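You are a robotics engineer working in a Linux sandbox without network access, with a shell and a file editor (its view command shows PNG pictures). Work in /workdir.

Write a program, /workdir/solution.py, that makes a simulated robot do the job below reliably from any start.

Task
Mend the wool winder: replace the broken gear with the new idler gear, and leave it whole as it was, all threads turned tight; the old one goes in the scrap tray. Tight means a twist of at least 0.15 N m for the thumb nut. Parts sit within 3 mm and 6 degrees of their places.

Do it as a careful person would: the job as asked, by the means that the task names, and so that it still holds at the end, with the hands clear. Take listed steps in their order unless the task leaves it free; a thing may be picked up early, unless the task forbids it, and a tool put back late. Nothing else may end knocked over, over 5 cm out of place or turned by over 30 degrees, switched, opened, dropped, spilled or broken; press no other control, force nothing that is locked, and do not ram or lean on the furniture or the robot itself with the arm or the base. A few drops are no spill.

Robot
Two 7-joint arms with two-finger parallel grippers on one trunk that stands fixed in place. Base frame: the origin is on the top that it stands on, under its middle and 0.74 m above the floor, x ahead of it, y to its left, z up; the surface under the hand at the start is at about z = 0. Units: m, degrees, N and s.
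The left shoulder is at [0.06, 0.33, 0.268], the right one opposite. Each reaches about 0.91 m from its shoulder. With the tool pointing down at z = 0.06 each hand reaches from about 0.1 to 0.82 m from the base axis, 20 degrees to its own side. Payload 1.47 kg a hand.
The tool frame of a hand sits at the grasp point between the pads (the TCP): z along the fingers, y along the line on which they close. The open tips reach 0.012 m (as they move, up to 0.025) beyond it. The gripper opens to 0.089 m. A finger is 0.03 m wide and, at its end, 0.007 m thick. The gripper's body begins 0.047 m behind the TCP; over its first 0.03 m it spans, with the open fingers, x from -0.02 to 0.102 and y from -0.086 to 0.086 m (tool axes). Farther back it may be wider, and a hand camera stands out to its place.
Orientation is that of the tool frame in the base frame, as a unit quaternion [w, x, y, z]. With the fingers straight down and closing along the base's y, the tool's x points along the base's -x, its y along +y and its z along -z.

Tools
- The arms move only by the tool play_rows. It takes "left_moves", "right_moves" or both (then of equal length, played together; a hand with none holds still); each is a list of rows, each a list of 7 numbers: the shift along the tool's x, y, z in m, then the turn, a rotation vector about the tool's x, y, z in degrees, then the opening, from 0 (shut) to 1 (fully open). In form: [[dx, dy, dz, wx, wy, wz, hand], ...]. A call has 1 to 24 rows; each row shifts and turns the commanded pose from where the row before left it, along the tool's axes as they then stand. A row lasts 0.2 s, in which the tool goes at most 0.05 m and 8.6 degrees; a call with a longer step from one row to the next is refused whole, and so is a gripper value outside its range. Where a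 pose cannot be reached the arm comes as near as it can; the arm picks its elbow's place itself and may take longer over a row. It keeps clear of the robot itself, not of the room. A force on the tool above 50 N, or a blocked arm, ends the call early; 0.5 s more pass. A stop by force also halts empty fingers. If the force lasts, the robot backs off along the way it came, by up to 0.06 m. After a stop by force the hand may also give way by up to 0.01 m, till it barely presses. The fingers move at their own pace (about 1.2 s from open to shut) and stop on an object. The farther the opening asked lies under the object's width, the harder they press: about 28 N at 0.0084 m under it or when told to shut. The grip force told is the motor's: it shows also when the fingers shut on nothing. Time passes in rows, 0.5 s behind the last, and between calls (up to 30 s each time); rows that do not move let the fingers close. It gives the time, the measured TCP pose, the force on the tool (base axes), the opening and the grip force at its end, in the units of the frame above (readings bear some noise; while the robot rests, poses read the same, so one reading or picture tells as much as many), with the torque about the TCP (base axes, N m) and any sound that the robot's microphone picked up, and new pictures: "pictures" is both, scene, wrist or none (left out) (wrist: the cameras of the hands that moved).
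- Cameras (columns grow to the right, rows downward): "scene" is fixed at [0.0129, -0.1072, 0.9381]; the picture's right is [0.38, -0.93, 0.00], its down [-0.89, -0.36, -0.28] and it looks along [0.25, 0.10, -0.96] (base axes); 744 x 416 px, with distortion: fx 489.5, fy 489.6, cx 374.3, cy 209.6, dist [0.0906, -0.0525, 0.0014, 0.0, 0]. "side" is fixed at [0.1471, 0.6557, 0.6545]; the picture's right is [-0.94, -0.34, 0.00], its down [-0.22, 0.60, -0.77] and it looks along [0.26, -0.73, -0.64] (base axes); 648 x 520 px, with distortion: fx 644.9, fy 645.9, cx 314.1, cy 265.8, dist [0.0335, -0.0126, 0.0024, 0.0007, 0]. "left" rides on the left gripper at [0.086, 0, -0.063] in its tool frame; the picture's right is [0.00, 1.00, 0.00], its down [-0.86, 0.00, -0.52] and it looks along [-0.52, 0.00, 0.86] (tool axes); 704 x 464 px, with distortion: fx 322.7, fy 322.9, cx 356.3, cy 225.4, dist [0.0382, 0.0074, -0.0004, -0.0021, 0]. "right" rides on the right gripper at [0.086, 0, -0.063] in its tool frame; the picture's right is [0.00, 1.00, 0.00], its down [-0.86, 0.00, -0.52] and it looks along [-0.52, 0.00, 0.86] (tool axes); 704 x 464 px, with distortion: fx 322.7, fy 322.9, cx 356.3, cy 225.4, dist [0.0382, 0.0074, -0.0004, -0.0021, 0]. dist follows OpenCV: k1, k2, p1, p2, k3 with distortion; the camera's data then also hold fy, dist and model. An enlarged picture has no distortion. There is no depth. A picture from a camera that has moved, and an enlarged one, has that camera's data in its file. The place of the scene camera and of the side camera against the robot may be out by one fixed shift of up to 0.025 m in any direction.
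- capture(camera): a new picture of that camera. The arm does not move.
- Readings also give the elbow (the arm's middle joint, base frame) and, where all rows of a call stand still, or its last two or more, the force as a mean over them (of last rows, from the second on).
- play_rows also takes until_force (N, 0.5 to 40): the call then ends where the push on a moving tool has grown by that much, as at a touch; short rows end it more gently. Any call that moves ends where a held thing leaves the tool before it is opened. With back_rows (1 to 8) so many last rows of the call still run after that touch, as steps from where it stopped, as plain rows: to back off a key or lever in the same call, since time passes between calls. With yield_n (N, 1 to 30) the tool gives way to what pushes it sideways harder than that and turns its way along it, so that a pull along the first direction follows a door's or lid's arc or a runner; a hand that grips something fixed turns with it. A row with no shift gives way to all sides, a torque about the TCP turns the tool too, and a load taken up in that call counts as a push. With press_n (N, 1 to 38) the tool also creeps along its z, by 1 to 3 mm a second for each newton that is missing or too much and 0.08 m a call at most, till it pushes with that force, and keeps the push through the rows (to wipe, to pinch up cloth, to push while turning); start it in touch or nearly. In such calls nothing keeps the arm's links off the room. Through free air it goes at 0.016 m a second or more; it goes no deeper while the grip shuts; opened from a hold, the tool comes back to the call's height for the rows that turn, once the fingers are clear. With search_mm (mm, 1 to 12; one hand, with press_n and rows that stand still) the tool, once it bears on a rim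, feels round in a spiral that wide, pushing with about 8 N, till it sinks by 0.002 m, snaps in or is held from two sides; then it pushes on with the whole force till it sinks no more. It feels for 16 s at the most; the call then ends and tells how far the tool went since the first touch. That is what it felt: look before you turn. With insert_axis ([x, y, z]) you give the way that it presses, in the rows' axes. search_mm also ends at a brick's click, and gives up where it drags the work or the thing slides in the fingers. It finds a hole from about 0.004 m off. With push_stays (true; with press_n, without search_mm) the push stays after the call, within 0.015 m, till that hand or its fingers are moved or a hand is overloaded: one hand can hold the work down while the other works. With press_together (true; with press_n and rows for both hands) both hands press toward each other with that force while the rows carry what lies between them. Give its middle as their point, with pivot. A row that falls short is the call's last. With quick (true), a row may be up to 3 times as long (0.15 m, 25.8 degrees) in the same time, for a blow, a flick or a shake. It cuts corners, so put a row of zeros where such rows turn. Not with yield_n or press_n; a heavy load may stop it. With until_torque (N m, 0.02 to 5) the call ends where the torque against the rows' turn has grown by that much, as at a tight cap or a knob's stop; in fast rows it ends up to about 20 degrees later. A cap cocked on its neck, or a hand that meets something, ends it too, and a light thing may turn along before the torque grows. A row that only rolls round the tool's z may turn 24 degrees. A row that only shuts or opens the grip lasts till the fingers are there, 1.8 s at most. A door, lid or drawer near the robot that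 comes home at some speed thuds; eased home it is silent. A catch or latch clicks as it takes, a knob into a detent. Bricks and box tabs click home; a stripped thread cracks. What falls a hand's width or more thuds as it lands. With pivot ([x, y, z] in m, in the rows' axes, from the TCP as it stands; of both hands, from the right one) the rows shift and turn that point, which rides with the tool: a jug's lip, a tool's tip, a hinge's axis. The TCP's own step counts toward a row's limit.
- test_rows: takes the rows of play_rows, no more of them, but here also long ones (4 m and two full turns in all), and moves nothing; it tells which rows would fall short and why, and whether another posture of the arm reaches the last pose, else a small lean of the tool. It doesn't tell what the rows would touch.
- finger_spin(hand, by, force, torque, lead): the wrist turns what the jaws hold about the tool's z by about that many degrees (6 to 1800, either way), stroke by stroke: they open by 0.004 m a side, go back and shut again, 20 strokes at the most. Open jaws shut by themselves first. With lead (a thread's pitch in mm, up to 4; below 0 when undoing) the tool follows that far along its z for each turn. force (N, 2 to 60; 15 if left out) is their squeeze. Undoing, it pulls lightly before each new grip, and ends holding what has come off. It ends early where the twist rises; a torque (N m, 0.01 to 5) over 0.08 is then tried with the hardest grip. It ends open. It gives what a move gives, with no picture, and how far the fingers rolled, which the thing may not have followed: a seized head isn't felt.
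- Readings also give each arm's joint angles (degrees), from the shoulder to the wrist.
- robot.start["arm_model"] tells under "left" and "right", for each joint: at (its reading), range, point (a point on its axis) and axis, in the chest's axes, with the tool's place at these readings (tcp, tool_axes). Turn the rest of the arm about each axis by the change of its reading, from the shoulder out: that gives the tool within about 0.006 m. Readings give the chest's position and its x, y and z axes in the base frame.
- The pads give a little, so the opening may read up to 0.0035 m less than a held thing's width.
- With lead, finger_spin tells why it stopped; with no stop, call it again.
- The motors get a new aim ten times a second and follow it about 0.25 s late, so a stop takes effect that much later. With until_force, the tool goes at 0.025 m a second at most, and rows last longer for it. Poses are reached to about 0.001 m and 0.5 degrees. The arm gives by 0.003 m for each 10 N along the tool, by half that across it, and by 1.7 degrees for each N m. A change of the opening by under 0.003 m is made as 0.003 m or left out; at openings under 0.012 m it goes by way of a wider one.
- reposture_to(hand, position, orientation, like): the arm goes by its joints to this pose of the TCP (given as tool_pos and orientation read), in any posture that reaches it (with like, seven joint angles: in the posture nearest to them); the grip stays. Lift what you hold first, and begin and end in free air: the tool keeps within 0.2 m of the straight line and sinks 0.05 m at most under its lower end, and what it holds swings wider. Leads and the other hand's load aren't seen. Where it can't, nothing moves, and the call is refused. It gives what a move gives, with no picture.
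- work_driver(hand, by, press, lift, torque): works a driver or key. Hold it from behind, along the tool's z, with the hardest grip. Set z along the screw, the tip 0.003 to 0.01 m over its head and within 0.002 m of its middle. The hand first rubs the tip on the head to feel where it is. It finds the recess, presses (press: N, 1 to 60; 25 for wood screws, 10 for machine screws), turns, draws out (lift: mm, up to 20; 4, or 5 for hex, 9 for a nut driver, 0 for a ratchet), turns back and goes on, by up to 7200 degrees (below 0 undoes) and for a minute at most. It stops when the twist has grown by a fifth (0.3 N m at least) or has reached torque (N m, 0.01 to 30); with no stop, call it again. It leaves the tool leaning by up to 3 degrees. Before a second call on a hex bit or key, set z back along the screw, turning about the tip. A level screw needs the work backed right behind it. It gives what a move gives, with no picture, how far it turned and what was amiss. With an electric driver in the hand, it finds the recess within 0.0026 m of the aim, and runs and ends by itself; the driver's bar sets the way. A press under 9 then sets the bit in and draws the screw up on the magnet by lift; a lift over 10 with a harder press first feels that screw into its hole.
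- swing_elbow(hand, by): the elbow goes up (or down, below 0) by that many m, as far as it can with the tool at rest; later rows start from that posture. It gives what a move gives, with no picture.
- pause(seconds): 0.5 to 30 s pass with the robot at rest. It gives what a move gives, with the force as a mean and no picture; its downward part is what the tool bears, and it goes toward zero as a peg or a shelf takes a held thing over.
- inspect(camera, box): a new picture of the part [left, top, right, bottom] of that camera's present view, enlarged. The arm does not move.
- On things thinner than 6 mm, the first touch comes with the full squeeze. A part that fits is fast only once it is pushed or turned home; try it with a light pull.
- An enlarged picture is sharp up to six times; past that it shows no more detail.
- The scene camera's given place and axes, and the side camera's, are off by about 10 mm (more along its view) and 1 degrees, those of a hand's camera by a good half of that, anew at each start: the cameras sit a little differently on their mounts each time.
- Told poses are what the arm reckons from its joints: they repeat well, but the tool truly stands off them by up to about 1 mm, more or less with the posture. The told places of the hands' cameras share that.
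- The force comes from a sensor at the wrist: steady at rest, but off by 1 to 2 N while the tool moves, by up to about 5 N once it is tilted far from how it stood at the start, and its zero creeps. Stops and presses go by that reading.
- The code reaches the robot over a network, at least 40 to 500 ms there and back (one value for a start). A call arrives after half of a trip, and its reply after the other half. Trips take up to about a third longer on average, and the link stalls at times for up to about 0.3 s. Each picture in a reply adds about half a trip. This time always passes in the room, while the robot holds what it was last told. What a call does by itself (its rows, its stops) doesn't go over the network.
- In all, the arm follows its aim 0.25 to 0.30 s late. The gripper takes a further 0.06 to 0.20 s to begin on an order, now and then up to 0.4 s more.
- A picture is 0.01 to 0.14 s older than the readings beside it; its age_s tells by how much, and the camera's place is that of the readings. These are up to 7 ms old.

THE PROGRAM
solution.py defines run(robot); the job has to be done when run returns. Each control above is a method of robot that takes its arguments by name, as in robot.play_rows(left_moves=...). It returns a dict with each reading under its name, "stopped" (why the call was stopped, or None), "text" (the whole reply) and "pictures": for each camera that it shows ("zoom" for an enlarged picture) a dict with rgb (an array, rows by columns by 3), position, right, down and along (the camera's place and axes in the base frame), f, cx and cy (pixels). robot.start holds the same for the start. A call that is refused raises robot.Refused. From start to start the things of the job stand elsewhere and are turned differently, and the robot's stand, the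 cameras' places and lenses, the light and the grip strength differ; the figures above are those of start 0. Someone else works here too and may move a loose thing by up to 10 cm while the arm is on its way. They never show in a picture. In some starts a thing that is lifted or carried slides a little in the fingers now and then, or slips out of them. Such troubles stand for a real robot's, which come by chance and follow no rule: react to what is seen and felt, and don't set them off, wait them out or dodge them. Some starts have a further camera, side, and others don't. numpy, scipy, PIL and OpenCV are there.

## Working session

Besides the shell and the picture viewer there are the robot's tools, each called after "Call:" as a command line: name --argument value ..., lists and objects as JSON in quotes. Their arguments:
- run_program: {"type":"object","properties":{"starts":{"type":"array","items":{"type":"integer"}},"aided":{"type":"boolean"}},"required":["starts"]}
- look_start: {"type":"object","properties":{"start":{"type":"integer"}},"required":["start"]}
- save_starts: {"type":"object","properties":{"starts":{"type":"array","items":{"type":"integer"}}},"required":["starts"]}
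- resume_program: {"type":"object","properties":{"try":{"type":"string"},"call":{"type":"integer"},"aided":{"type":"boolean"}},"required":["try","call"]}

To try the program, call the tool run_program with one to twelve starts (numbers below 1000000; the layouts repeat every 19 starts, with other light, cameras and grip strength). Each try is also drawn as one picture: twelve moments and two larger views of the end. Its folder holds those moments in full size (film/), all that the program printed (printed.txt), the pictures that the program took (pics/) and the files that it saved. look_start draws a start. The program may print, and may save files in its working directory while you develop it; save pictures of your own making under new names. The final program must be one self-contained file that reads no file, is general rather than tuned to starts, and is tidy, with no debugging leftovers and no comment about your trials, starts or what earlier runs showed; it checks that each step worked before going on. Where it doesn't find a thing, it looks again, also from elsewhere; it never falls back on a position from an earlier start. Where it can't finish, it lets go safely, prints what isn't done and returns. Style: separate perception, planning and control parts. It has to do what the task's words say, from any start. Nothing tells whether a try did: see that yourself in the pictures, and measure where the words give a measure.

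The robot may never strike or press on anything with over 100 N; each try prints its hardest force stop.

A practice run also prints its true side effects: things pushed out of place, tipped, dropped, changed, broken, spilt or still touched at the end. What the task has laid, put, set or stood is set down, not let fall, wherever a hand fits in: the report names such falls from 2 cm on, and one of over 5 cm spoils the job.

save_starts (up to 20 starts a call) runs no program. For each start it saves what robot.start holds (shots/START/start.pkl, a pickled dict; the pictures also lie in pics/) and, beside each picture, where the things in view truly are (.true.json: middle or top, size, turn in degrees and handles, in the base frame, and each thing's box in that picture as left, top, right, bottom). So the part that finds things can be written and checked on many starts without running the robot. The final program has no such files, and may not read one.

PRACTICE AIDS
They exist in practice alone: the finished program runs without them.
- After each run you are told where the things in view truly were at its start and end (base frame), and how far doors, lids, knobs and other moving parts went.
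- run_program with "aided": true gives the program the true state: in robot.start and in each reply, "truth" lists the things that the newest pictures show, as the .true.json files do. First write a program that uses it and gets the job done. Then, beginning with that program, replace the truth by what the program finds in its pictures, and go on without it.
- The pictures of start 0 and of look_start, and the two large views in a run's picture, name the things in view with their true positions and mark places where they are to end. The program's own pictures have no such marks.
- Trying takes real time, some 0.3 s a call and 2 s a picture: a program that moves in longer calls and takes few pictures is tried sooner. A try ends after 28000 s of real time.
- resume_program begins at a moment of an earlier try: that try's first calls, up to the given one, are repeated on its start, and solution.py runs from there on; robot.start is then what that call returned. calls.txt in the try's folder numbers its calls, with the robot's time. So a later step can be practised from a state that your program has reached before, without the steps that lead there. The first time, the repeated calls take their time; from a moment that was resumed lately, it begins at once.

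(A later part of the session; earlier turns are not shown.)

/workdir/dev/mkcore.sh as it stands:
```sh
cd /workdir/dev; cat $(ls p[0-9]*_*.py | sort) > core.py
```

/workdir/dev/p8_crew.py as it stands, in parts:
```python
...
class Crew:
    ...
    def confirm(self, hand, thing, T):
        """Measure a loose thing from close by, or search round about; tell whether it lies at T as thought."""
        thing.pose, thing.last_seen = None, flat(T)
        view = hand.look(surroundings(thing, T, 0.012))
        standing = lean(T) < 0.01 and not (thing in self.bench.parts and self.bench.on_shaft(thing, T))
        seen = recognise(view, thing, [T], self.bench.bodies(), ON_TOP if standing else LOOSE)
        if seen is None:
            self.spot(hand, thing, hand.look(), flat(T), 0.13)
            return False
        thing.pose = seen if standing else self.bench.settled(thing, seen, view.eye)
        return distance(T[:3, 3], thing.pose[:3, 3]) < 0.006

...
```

```bash
cd /workdir; cat dev/p4_fit.py dev/p5_find.py
```

```text
# ======================================================================================
# Perception: cameras, and fitting shapes to the edges in their pictures
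# ======================================================================================

class Mount:
    """What is learnt about a camera: its true place as a step in its own axes, and the bench's colour in it."""

    def __init__(self):
        self.step = np.zeros(6)
        self.bench = None


class View:
    """One picture, with its camera and the bodies, such as fingers, that stand in it."""

    def __init__(self, picture, mount=None, blockers=()):
        axes = np.column_stack([picture['right'], picture['down'], picture['along']])
        self.told = pose(picture['position'], Rotation.from_matrix(axes).as_matrix())
        self.mount = mount or Mount()
        self.blockers = list(blockers)
        self.rgb = np.asarray(picture['rgb'])
        self.size = np.array(self.rgb.shape[1::-1])
        self.focal = np.array([picture['f'], picture.get('fy', picture['f'])])
        self.centre = np.array([picture['cx'], picture['cy']])
        self.dist = np.asarray(picture.get('dist', np.zeros(5)), float)

    @cached_property
    def channels(self):
        """Brightness and two colour differences, to find edges in."""
        red, green, blue = np.sqrt(self.rgb.astype(np.float32) / 255).transpose(2, 0, 1)
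        return np.dstack([(red + green + blue) / 3, 2 * (red - green), 1.4 * (green - blue)])

    @cached_property
    def tints(self):
        """Masks of the pixels by tint. Colours count against the bench's, the commonest in a camera's first view."""
        level = np.log(cv2.GaussianBlur(self.rgb.astype(np.float32), (0, 0), 0.9) + 8)
        chroma = level[..., [0, 2]] - level[..., [1]]
        if self.mount.bench is None:
            counts, a, b = np.histogram2d(*chroma.reshape(-1, 2).T, bins=100, range=[[-1, 1], [-1, 1]])
            i, j = np.unravel_index(ndimage.gaussian_filter(counts, 1.0).argmax(), counts.shape)
            self.mount.bench = np.array([a[i], b[j]]) + 0.01
        redder, bluer = (chroma - self.mount.bench).transpose(2, 0, 1)
        bench = np.hypot(redder / 0.07, bluer / 0.14) < 1
        red = redder > 0.62
        yellow = ~red & (bluer < -0.05 - 0.7 * np.maximum(redder, 0.25))
        pale = ~bench & ~yellow & (redder < 0.27) & (level[..., 1] > np.log(60))
        return {'bench': bench, 'any': ~bench, 'red': red, 'yellow': yellow, 'pale': pale}

    @property
    def camera(self):
        return self.told @ nudged(np.eye(4), self.mount.step)

    @property
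    def eye(self):
        return self.camera[:3, 3]

    def project(self, points, camera=None):
        local = carry(inverse(self.camera if camera is None else camera), np.atleast_2d(points))
        depth = np.maximum(local[:, 2], 1e-4)
        x, y = np.clip(local[:, 0] / depth, -1.6, 1.6), np.clip(local[:, 1] / depth, -1.6, 1.6)
        k1, k2, p1, p2, k3 = self.dist
        r2 = x * x + y * y
        scale = 1 + r2 * (k1 + r2 * (k2 + r2 * k3))
        return self.centre + self.focal * np.column_stack([x * scale + 2 * p1 * x * y + p2 * (r2 + 2 * x * x),
                                                           y * scale + p1 * (r2 + 2 * y * y) + 2 * p2 * x * y])

    def covered(self, bodies):
        """The mask of the pixels that the bodies cover."""
        columns, rows = np.meshgrid(*[np.arange(1.5, n, 4) for n in self.size])
        matrix = np.array([[self.focal[0], 0, self.centre[0]], [0, self.focal[1], self.centre[1]], [0, 0, 1]])
        plain = cv2.undistortPoints(np.dstack([columns, rows]).reshape(-1, 1, 2), matrix, self.dist)[:, 0]
        coarse = hidden(carry(self.camera, 2 * lifted(plain, 1.0)), self.eye, bodies).reshape(rows.shape)
        return cv2.resize(coarse.astype(np.uint8), tuple(self.size), interpolation=cv2.INTER_NEAREST) > 0

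    def inside(self, pixels, border=0):
        return np.all((pixels >= border) & (pixels <= self.size - 1 - border), axis=-1)

    def pixels_per_metre(self, point):
        return self.focal[0] / max(carry(inverse(self.camera), point)[2], 0.02)


def sample(image, pixels, border=cv2.BORDER_REPLICATE):
    """The image's values at an array of pixel places, of two or three dimensions."""
    places = np.asarray(pixels, np.float32)
    grid = places.reshape(len(places), -1, 2)
    values = cv2.remap(image, grid, None, cv2.INTER_LINEAR, borderMode=border)
    return values.reshape(places.shape[:-1] + image.shape[2:])


class Match:
    """The edge points of a shape in one view, each with the picture's edge nearest to it."""

    def __init__(self, view, shape, T, others, reach):
        self.view = view
        points, tangents = map(np.vstack, zip(*shape.edges(carry(inverse(T), view.eye))))
        world = carry(T, points)
        pixels = view.project(world)
        along = view.project(world + 1e-4 * tangents @ T[:3, :3].T) - pixels
        scale = view.pixels_per_metre(carry(T, shape.middle))
        keep = np.flatnonzero(view.inside(pixels, 4) & (np.linalg.norm(along, axis=1) > 2e-5 * scale))
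        bodies = [(shape.pieces, T, -0.25 * MM)] + [(s.pieces, S, 0.5 * MM) for s, S in others] + view.blockers
        keep = keep[~hidden(world[keep], view.eye, bodies)]
        self.index, self.points, self.pixels = keep, points[keep], pixels[keep]
        self.normals = unit(along[keep]) @ [[0, 1], [-1, 0]]
        self.noise = np.hypot(0.4, 0.12 * MM * scale)
        self.scale = scale
        self.offsets, self.strength = np.zeros((2, len(keep)))
        if len(keep):
            self._search(max(2.5, reach * scale))
        self.targets = self.pixels + self.normals * self.offsets[:, None]

    def _search(self, reach):
        stride = max(0.5, reach / 14)
        steps = np.arange(-np.ceil(reach / stride) - 4, np.ceil(reach / stride) + 5) * stride
        across = self.pixels[:, None] + steps[None, :, None] * self.normals[:, None]
        sideways = (self.normals @ [[0, 1], [-1, 0]])[:, None] * max(0.8, 0.25 * MM * self.scale)
        profile = np.mean([sample(self.view.channels, across + k * sideways) for k in (-2, -1, 0, 1, 2)], axis=0)
        width = max(1.0, 0.8 / stride)
        slope = np.linalg.norm(ndimage.gaussian_filter1d(profile, width, axis=1, order=1), axis=2) * width
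        left, middle, right = slope[:, :-2], slope[:, 1:-1], slope[:, 2:]
        merit = middle / (middle + 0.03) * np.exp(-0.5 * (steps[1:-1] / (0.7 * reach)) ** 2)
        merit *= (middle >= left) & (middle > right) & (np.abs(steps[1:-1]) <= reach)
        best = (np.arange(len(merit)), merit.argmax(axis=1))
        peak = 0.5 * (left[best] - right[best]) / np.minimum(left[best] - 2 * middle[best] + right[best], -1e-9)
        self.offsets = steps[1:-1][best[1]] + np.clip(peak, -1, 1) * stride
        self.strength = np.clip((middle[best] - 0.004) / 0.012, 0, 1) * (merit[best] > 0)

    def misfit(self, T, camera):
        """How far each point lies off its picture edge, in units of the noise."""
        pixels = self.view.project(carry(T, self.points), camera)
        return ((pixels - self.targets) * self.normals).sum(axis=1) / self.noise


class Fit:
    """A fitted pose; score is the share of the edges in sight that lie on picture edges."""

    def __init__(self, T, matches):
        self.pose = T
        self.count = sum(len(m.points) for m in matches)
        on_edge = sum((m.strength * (np.abs(m.offsets) < 2.5 * m.noise)).sum() for m in matches)
        self.score = on_edge / (self.count + 15)


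ON_TOP = (0.02, 0.02, 1e-6, 1e-4, 1e-4, 20)     # how freely a pose may change: sliding on a level top
UNCALIBRATED = (0.02, 0.02, 0.01, 1, 1, 10)
LOOSE = (0.02, 0.02, 0.02, 20, 20, 20)
STANDING_FAST = (0.002, 0.002, 0.001, 0.1, 0.1, 0.4)
ON_SEAT = (0.002, 0.002, 0.002, 1, 1, 4)
IN_FINGERS = (0.004, 0.0015, 0.004, 0.4, 8, 1.5)
NEAR = (4, 2.5, 1.5, 1, 0.7, 0.7)
FAR = (12, 8, 6, 4, 2.5, 1.5, 1)
MOUNT_PLAY = np.array([0.005, 0.005, 0.009, 0.7, 0.7, 0.7])
PROBE = np.array([1e-5, 1e-5, 1e-5, 1e-2, 1e-2, 1e-2])


def fit_shape(views, shape, guess, freedom=ON_TOP, reaches=NEAR, others=(), mount=None, axes=np.eye(3)):
    """Move the shape from the guess, as freely along the axes as told, until its edges lie on those of the pictures.

    The edges are sought within each of the reaches (mm) in turn. A mount that is given is fitted too."""
    def moved(state):
        return nudged(guess, (state[:6].reshape(2, 3) @ axes.T).ravel())

    def misfits(state, matches):
        T = moved(state)
        return np.concatenate([m.misfit(T, m.view.told @ nudged(np.eye(4), state[6:]) if m.view.mount is mount
                                        else cameras[m.view]) for m in matches])

    state = np.concatenate([np.zeros(6), mount.step if mount else []])
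    spread = np.concatenate([freedom, MOUNT_PLAY if mount else []])
    probes = np.diag(np.tile(PROBE, 2)[:len(state)])
    cameras = {view: view.camera for view in views}
    for reach in reaches:
        matches = [Match(view, shape, moved(state), others, reach * MM) for view in views]
        strength = np.concatenate([m.strength for m in matches])
        if strength.sum() < 8:
            break
        tolerance = np.concatenate([np.full(len(m.points), max(1.2, 0.3 * reach * MM * m.scale / m.noise))
                                    for m in matches])
        error = misfits(state, matches)
        slopes = np.column_stack([(misfits(state + probe, matches) - error) / probe.sum() for probe in probes])
        change = np.zeros(len(state))
        for _ in range(8):
            weight = strength / (1 + ((error + slopes @ change) / tolerance) ** 2) ** 2 / (2 * tolerance) ** 2
            change = -np.linalg.solve(slopes.T @ (slopes * weight[:, None]) + np.diag(spread ** -2.0),
                                      slopes.T @ (weight * error) + state * spread ** -2.0)
        state = state + change
        if mount:
            mount.step = state[6:]
    return Fit(moved(state), [Match(view, shape, moved(state), others, 0.7 * MM) for view in views])


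# ======================================================================================
# Perception: finding things by their outlines and tints
# ======================================================================================

class Grid:
    """Square cells on a level plane; the first index runs along x."""

    def __init__(self, low, high, cell):
        self.low, self.cell = np.asarray(low, float), cell
        self.shape = tuple(np.ceil((np.asarray(high) - self.low) / cell).astype(int) + 1)

    def points(self, z):
        i, j = np.indices(self.shape)
        return np.dstack([self.low[0] + i * self.cell, self.low[1] + j * self.cell, np.full(self.shape, z)])

    def index(self, points):
        cells = np.rint((points[..., :2] - self.low) / self.cell).astype(int)
        return np.clip(cells[..., 0], 0, self.shape[0] - 1), np.clip(cells[..., 1], 0, self.shape[1] - 1)

    def fill(self, image, points, value):
        """Paint the convex hull of the points."""
        corners = np.rint((points[:, 1::-1] - self.low[::-1]) / self.cell * 16).astype(np.int32)
        cv2.fillConvexPoly(image, cv2.convexHull(corners), value, shift=4)

    def redraw(self, view, image, z):
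        """The view's image as it falls on the cells at that height; 0 outside the picture."""
        pixels = view.project(self.points(z).reshape(-1, 3)).reshape(self.shape + (2,))
        return sample(image.astype(np.float32), pixels, cv2.BORDER_CONSTANT)


def disc(radius):
    return cv2.getStructuringElement(cv2.MORPH_ELLIPSE, (2 * int(round(radius)) + 1,) * 2)


def stencil(shape, T, eye, z, cell):
    """Weights that add up to 1 over the shape's outline, as the eye sees it on a plane, and to -1 just around it."""
    def fallen(points):
        return (eye + (points - eye) * (z - eye[2]) / (points[:, 2:] - eye[2]))[:, :2] - flat(T)

    band = max(2, 0.006 / cell)
    half = (np.ceil(np.abs(fallen(carry(T, shape.corners))).max() / cell) + band + 2) * cell
    grid = Grid((-half, -half), (half - cell / 2,) * 2, cell)
    inside = np.zeros(grid.shape, np.uint8)
    for piece in shape.pieces:
        grid.fill(inside, fallen(carry(T, piece.corners)), 1)
    around = cv2.dilate(inside, disc(band + 1)) - cv2.dilate(inside, disc(1))
    return (inside / inside.sum() - around / around.sum()).astype(np.float32)


class Search:
    """Where in one view a thing could be, by how well its outline covers pixels of its tint and stands out."""

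    def __init__(self, view, thing, known):
        self.view, self.thing = view, thing
        blocked = view.covered(view.blockers)
        self.evidence = []
        for tint, shape in (('any', thing.shape), (thing.tint, thing.tinted)):
            explained = view.covered([(other.shape.pieces, other.pose, 0.002) for other in known
                                      if tint in ('any', other.tint)])
            self.evidence.append((np.where(blocked | explained, 0, np.where(view.tints[tint], 0.5, -0.5)), shape))

    def scan(self, centre, span, stances):
        """For the cells round the centre, the best merit of the stances (poses over the origin) and which has it."""
        shape = self.thing.shape
        cell = float(np.clip(shape.radius / 20, 0.001, 0.004))
        z = np.mean([carry(stance, shape.middle)[2] for stance in stances])
        grid = Grid(centre - span - 2 * shape.radius, centre + span + 2 * shape.radius, cell)
        merits = np.zeros((len(stances),) + grid.shape, np.float32)
        for image, shape in self.evidence:
            plan = grid.redraw(self.view, image, z)
            for merit, stance in zip(merits, stances):
                weights = stencil(shape, shifted(stance, [*centre, 0]), self.view.eye, z, cell)
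                merit += cv2.filter2D(plan, -1, weights, borderType=cv2.BORDER_CONSTANT) / 2
        places = grid.points(0.0)
        merits[:, np.abs(places[..., :2] - centre).max(axis=2) > span] = 0
        return places, merits

    def likeliest(self, centre, span, stances):
        """The best merit (1 at most) of the stances near the centre, and the pose that has it."""
        places, merits = self.scan(centre, span, stances)
        k, i, j = np.unravel_index(merits.argmax(), merits.shape)
        return float(merits[k, i, j]), shifted(stances[k], places[i, j])

    def candidates(self, centre, span, count=3):
        """The likeliest few places of the thing, each as the pose in which it would stand there."""
        stances, radius = self.thing.stances(), self.thing.shape.radius
        places, merits = self.scan(np.asarray(centre, float), span, stances)
        best = merits.max(axis=0)
        found = []
        while len(found) < count and best.max() > 0.2:
            peak = places[np.unravel_index(best.argmax(), best.shape)]
            best[np.linalg.norm(places - peak, axis=2) < radius] = 0
            found.append(self.likeliest(peak[:2], 0.01 + 0.4 * radius, stances))
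        return [T for merit, T in sorted(found, key=lambda pair: -pair[0]) if merit > 0.25]

    def tumbles(self, centre, count=8):
        """The likeliest few poses of a part that lies near the centre any way up."""
        found = [self.likeliest(centre, 0.025, stances) for stances in self.thing.tumbles()]
        return [found[0][1]] + [T for _, T in sorted(found[1:], key=lambda pair: -pair[0])[:count]]


def tint_share(view, thing, T):
    """The share of the thing's surface in sight that has its tint."""
    points = carry(T, thing.tinted.skin)
    pixels = view.project(points)
    seen = view.inside(pixels) & ~hidden(points, view.eye, view.blockers + [(thing.shape.pieces, T, -0.5 * MM)])
    return float(sample(view.tints[thing.tint].astype(np.float32), pixels[seen]).mean()) if seen.any() else 0.0


def recognise(view, thing, guesses, others, freedom=ON_TOP, reaches=NEAR, axes=np.eye(3)):
    """The thing's pose near one of the guesses, or None if the view doesn't show it there."""
    best_score, best = 0.45, None
    for guess, yaw in product(guesses, (0, 7, -7) if thing.period == 20 else (0,)):
        fit = fit_shape([view], thing.shape, guess @ turn('z', yaw), freedom, reaches, others, axes=axes)
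        if fit.score > best_score and tint_share(view, thing, fit.pose) > 0.25:
            idle_turn = 0 if thing.period else heading(inverse(guess) @ fit.pose)
            best_score, best = fit.score, fit.pose @ turn('z', -idle_turn)
        if best_score > 0.75:
            break
    return best


def surroundings(thing, T, margin):
    """The corners of a box round the thing."""
    corners = carry(T, thing.shape.corners)
    return np.vstack([corners + margin * step for step in np.vstack([np.eye(3)[:2], -np.eye(3)[:2]])])


def fit_mount(views, winder, known):
    """Fit the winder's pose together with the mount of the camera that took the views; gives the pose, or None."""
    mount = views[0].mount
    mount.step = np.zeros(6)
    equations, places = [], []
    for view in views:
        _, guess = Search(view, winder, known).likeliest(flat(winder.pose), 0.035, [turn('z', heading(winder.pose))])
        T = recognise(view, winder, [guess], [], UNCALIBRATED, FAR)
        if T is not None:
            equations.append(np.hstack([np.eye(3)[:, :2], -view.camera[:3, :3]]))
            places.append(T[:3, 3])
    if len(places) >= 3:
        x, y, *mount.step[:3] = np.linalg.lstsq(np.vstack(equations), np.concatenate(places), rcond=None)[0]
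        fit = fit_shape(views, winder.shape, upright(x, y, 0, heading(winder.pose)), ON_TOP, NEAR[:2] + NEAR, mount=mount)
        if fit.score > 0.58:
            return fit.pose
    mount.step = np.zeros(6)
    return None
```

```bash
cd /workdir; cat dev/p3_things.py; sed -n 1,100p dev/p1_geometry.py
```

```text
# ======================================================================================
# The things of the job. The winder's frame has its origin under the stud, x toward the crank
# ======================================================================================

def at(x=0.0, y=0.0, z=0.0):
    """A pure shift, given in mm."""
    return pose(np.array([x, y, z]) * MM)


DRIVE_X, SPINDLE_X = 48.3, -35.6


def shaft(radius, shoulder):
    return Lathe([(radius, 30), (radius, shoulder), (5, shoulder), (5, shoulder + 9), (4.1, shoulder + 10.3)], (1, 4))


BASE = Slab(rounded(-131.3, 118.5, 49.7, 11.5), 0, 15.5, spacing=4)
FRAME = Shape(BASE, Lathe([(4.9, 16), (4.9, 31.5), (3, 31.5), (3, 48.6), (2, 49.6)], (4,)),
              Placed(shaft(7, 58), at(DRIVE_X)), Placed(shaft(6, 56), at(SPINDLE_X)),
              *[Placed(Lathe([(5, 16), (5, 31.7)], (1,)), at(x)) for x in (-61.3, 86.8)],
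              Block(box(-105, -101, -2, 2, 16, 110), box(-115, -100, -8, 8, 108, 127)))
DRIVE_GEAR = Shape(Slab(toothed(20, [(22.1, 2.0), (25.0, 1.85), (27.4, 0.9)]), 0, 12, convex=False))
SPINDLE_GEAR = Shape(Slab(toothed(10, [(9.3, 1.7), (12.6, 1.8), (14.6, 1.0)]), 0, 12, convex=False))
IDLER = Shape(Slab(toothed(18, [(19.5, 1.75), (22.3, 1.72), (24.87, 0.85)]), 0, 12, [(0, 0, 6.2)], convex=False))
PLATE = Shape(Slab(rounded(-69, 93, 16, 6), 0.1, 8.7, holes=[(DRIVE_X, 0, 8.3), (0, 0, 4.2), (SPINDLE_X, 0, 7.3)]))
NUT = Shape(Lathe([(7.7, 0), (7.7, 4.7), (12.05, 4.7), (12.05, 12.8), (11.26, 13.9), (4.15, 13.9)], (0, 2, 4, 5)))
CRANK_ARM = Shape(Lathe([(10.2, 0), (10.9, 0.7), (10.9, 17.3), (9.95, 18.3)], (3,)), Slab(rounded(9, 35.5, 6.8, 1.5), 0.9, 8))
CRANK = Shape(CRANK_ARM, Placed(Lathe([(4.9, 8), (5, 12.3), (7.5, 17), (8, 19.35), (8, 35), (7.35, 37), (4.1, 38.5)]), at(30)))
CONE_AXIS = at(-9.6, 0, 19.7) @ turn('y', 18)
CONE = Shape(Lathe([(18.7, 0), (19.5, 0.8), (19.5, 16)], (1,)),
             Placed(Lathe([(14, 0), (30, 5.65), (30, 8.4), (18.9, 9.4), (14.9, 74.8), (13.5, 76.5)], (1, 2, 4)),
                    CONE_AXIS))
TRAY = Shape(Block(*Slab(rounded(-48, 48, 48, 12), 0, 4).pieces), Wall(rounded(-50, 50, 50, 14), 0.06, 0, 18))

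TRUNK = Shape(Lathe([(52, 0), (52, 45)]), Block(box(-120, 78, -34, 34, 0, 120), box(-25, 25, -25, 25, 0, 900)),
              *[Placed(Lathe([(66, 0), (66, 15), (55, 15), (55, 360)]), at(60, y)) for y in (-330, 330)])
HOUSING = Shape(Block(box(-22, 22, -53, 53, -80, -47), box(-52, 38, -55, 55, -200, -80), box(38, 110, -16, 16, -110, -58)))

FULL_OPENING = 0.0888
DOWN = turn('y', 180)


def fingertip(opening):
    """How far the fingers reach beyond the TCP."""
    return np.interp(opening, [0, 0.022, 0.032, 0.05, 0.07, FULL_OPENING],
                     [0.0242, 0.0249, 0.0248, 0.0228, 0.0183, 0.0123])


@cache
def fingers(opening):
    """Pads, their backs, knuckles and links, in the tool's frame."""
    inner, tip = opening / 2 / MM, fingertip(opening) / MM
    one_side = [(16, 0, 7, tip - 42, tip), (8, 0, 15, tip - 42, tip - 9), (13, 0, 24, tip - 62, tip - 41),
                (7, 20, 38, tip - 80, tip - 51), (7, 30, 54 - inner / 4, tip - 100, tip - 63)]
    return Shape(Block(*[box(-half, half, *sorted((side * (inner + y0), side * (inner + y1))), z0, z1)
                         for half, y0, y1, z0, z1 in one_side for side in (1, -1)]))


def pointing_down(position, yaw, pitch=0.0):
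    """A tool pose; at yaw 0 the camera is on the side of -x, and a pitch above 0 raises it."""
    return upright(*position, yaw) @ DOWN @ turn('y', pitch)


def twist(T):
    """The tool's yaw about the vertical, with its lean taken out."""
    return np.degrees(np.arctan2(-T[1, 0] - T[0, 1], T[1, 1] - T[0, 0]))


def slant(T):
    """How far the tool leans from pointing straight down."""
    return 180 - lean(T)


class Pinch:
    """Two opposite faces of a part, on the y axis of a frame; width and the fingers' depth past it are in mm."""

    def __init__(self, frame, width, depth):
        self.frame, self.width, self.depth = frame, width * MM, depth * MM


def all_round(frame, width, depth, count):
    return [Pinch(frame @ turn('z', 180 * k / count), width, depth) for k in range(count)]


class Thing:
    """A thing to be found: its shape and tint, and the turn about its axis after which it looks the same."""

    def __init__(self, name, shape, tint, period, tinted=None):
        self.name, self.shape, self.tint, self.period = name, shape, tint, period
        self.tinted = tinted or shape
        self.pose = None
        self.last_seen = None

    def lose(self):
        if self.pose is not None:
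            self.last_seen, self.pose = flat(self.pose), None

    def twins(self, T):
        """The poses in which it looks just as it does in that one."""
        return [T @ turn('z', yaw) for yaw in np.arange(0, 360, self.period or 5)]

    def stances(self):
        """Standing over the origin, at every turn that looks different."""
        return [turn('z', yaw) for yaw in np.arange(0, max(self.period, 1), 7.5)]


class Part(Thing):
    """A part of the winder: its seat there, how it is fixed, and where it can be held (the usual way first)."""

    def __init__(self, name, shape, tint, period, seat, pinches, fixing=None, tinted=None):
        super().__init__(name, shape, tint, period, tinted)
        self.seat, self.pinches, self.fixing = seat, pinches, fixing
        self.seated = False

    def tumbles(self):
        """For each way in which it may have tipped over, its poses at all turns. Flat parts have two like faces."""
        groups = [self.stances()]
        for angle in (25, 50, 75, 100, 125, 150, 180) if self.fixing else (20, 40):
            count = max(1, round(12 * np.sin(np.radians(angle)))) if self.period == 360 else 1
            for way in np.arange(count) * 360 / count:
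                tipped = self.shape.grounded(turn('y', angle) @ turn('z', way))
                groups.append([turn('z', yaw) @ tipped for yaw in range(0, 360, 15)])
        return groups


def make_parts():
    return [Part('cone', CONE, 'red', 360, at(SPINDLE_X, 0, 56),
                 all_round(CONE_AXIS @ at(z=31.9), 35.3, 6, 12), fixing='click'),
            Part('crank', CRANK, 'red', 360, at(DRIVE_X, 0, 58),
                 [Pinch(at(z=9), 22, 7), Pinch(at(13.5, 0, 16) @ turn('z', 90), 48.9, 6)], 'click', CRANK_ARM),
            Part('thumb nut', NUT, 'yellow', 0, at(z=40.6), all_round(at(z=8.75), 23.6, 4.6, 24), fixing='thread'),
            Part('bridge plate', PLATE, 'pale', 360, at(z=32), [Pinch(at(x, 0, 4.4), 32, 2.2) for x in (12, -15, 39)]),
            Part('broken gear', IDLER, 'yellow', 20, at(z=18), all_round(at(z=6), 49.6, 3.5, 9)),
            Part('new gear', IDLER, 'pale', 20, at(z=18), all_round(at(z=6) @ turn('z', -10), 49, 3.5, 9))]


def winder_with(parts):
    """The winder's frame and its two black gears, with these parts on their seats."""
    return Shape(FRAME, Placed(DRIVE_GEAR, at(DRIVE_X, 0, 18)), Placed(SPINDLE_GEAR, at(SPINDLE_X, 0, 18) @ turn('z', 90)),
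                 *[Placed(part.shape, part.seat) for part in parts])
"""Mend the wool winder: strip it down to its gears, swap the idler, and build it up again."""
from collections import namedtuple
from functools import cache, cached_property, partial
from itertools import cycle, product

import cv2
import numpy as np
from scipy import ndimage
from scipy.spatial.transform import Rotation

MM = 0.001
UP = np.array([0.0, 0.0, 1.0])


# ======================================================================================
# Geometry: poses are 4 x 4 matrices, lengths are in m, angles in degrees
# ======================================================================================

def pose(position=(0, 0, 0), rotation=None):
    T = np.eye(4)
    T[:3, 3] = position
    if rotation is not None:
        T[:3, :3] = rotation
    return T


def turn(axis, degrees):
    """A pure rotation about 'x', 'y', 'z' or a unit vector."""
    axis = np.eye(3)['xyz'.index(axis)] if isinstance(axis, str) else np.asarray(axis, float)
    return pose(rotation=Rotation.from_rotvec(axis * np.radians(degrees)).as_matrix())


def upright(x, y, z, yaw):
    return pose((x, y, z)) @ turn('z', yaw)


def inverse(T):
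    return pose(-T[:3, :3].T @ T[:3, 3], T[:3, :3].T)


def carry(T, points):
    return np.asarray(points, float) @ T[:3, :3].T + T[:3, 3]


def shifted(T, shift):
    return pose(T[:3, 3] + shift, T[:3, :3])


def raised(T, height):
    return shifted(T, UP * height)


def nudged(T, step):
    """T shifted by step[:3] and turned about its own origin by step[3:], both in outer axes."""
    return pose(T[:3, 3] + step[:3], Rotation.from_rotvec(step[3:], degrees=True).as_matrix() @ T[:3, :3])


def difference(A, B):
    """The step that nudges A into B."""
    spin = Rotation.from_matrix(B[:3, :3] @ A[:3, :3].T).as_rotvec(degrees=True)
    return np.concatenate([B[:3, 3] - A[:3, 3], spin])


def swing(A, B):
    return np.linalg.norm(difference(A, B)[3:])


def heading(T):
    return np.degrees(np.arctan2(T[1, 0], T[0, 0]))


def lean(T):
    return np.degrees(np.arccos(np.clip(T[2, 2], -1, 1)))


def levelled(T):
    return upright(*T[:3, 3], heading(T))


def slid(T, eye, rise):
    """T moved along the line of sight from the eye, so far that it rises by that much."""
    ray = eye - T[:3, 3]
    return shifted(T, ray * rise / ray[2])


def wrap(angle, period=360.0):
    return (angle + period / 2) % period - period / 2


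def unit(v):
    v = np.asarray(v, float)
    return v / np.maximum(np.linalg.norm(v, axis=-1, keepdims=True), 1e-12)


def flat(T):
    return T[:2, 3]


def distance(a, b):
    return float(np.linalg.norm(np.asarray(a) - np.asarray(b)))
```

```bash
cd /workdir; sed -i 's/seen = recognise(view, thing, \[T\], self.bench.bodies(), ON_TOP if standing else LOOSE)/seen = recognise(view, thing, [T], self.bench.bodies(), ON_TOP if standing else LOOSE, FAR[2:3] + NEAR)/' dev/p8_crew.py; sh dev/mkcore.sh; cd dev; python3 -c "import core; print('ok')"
```

```text
ok
```

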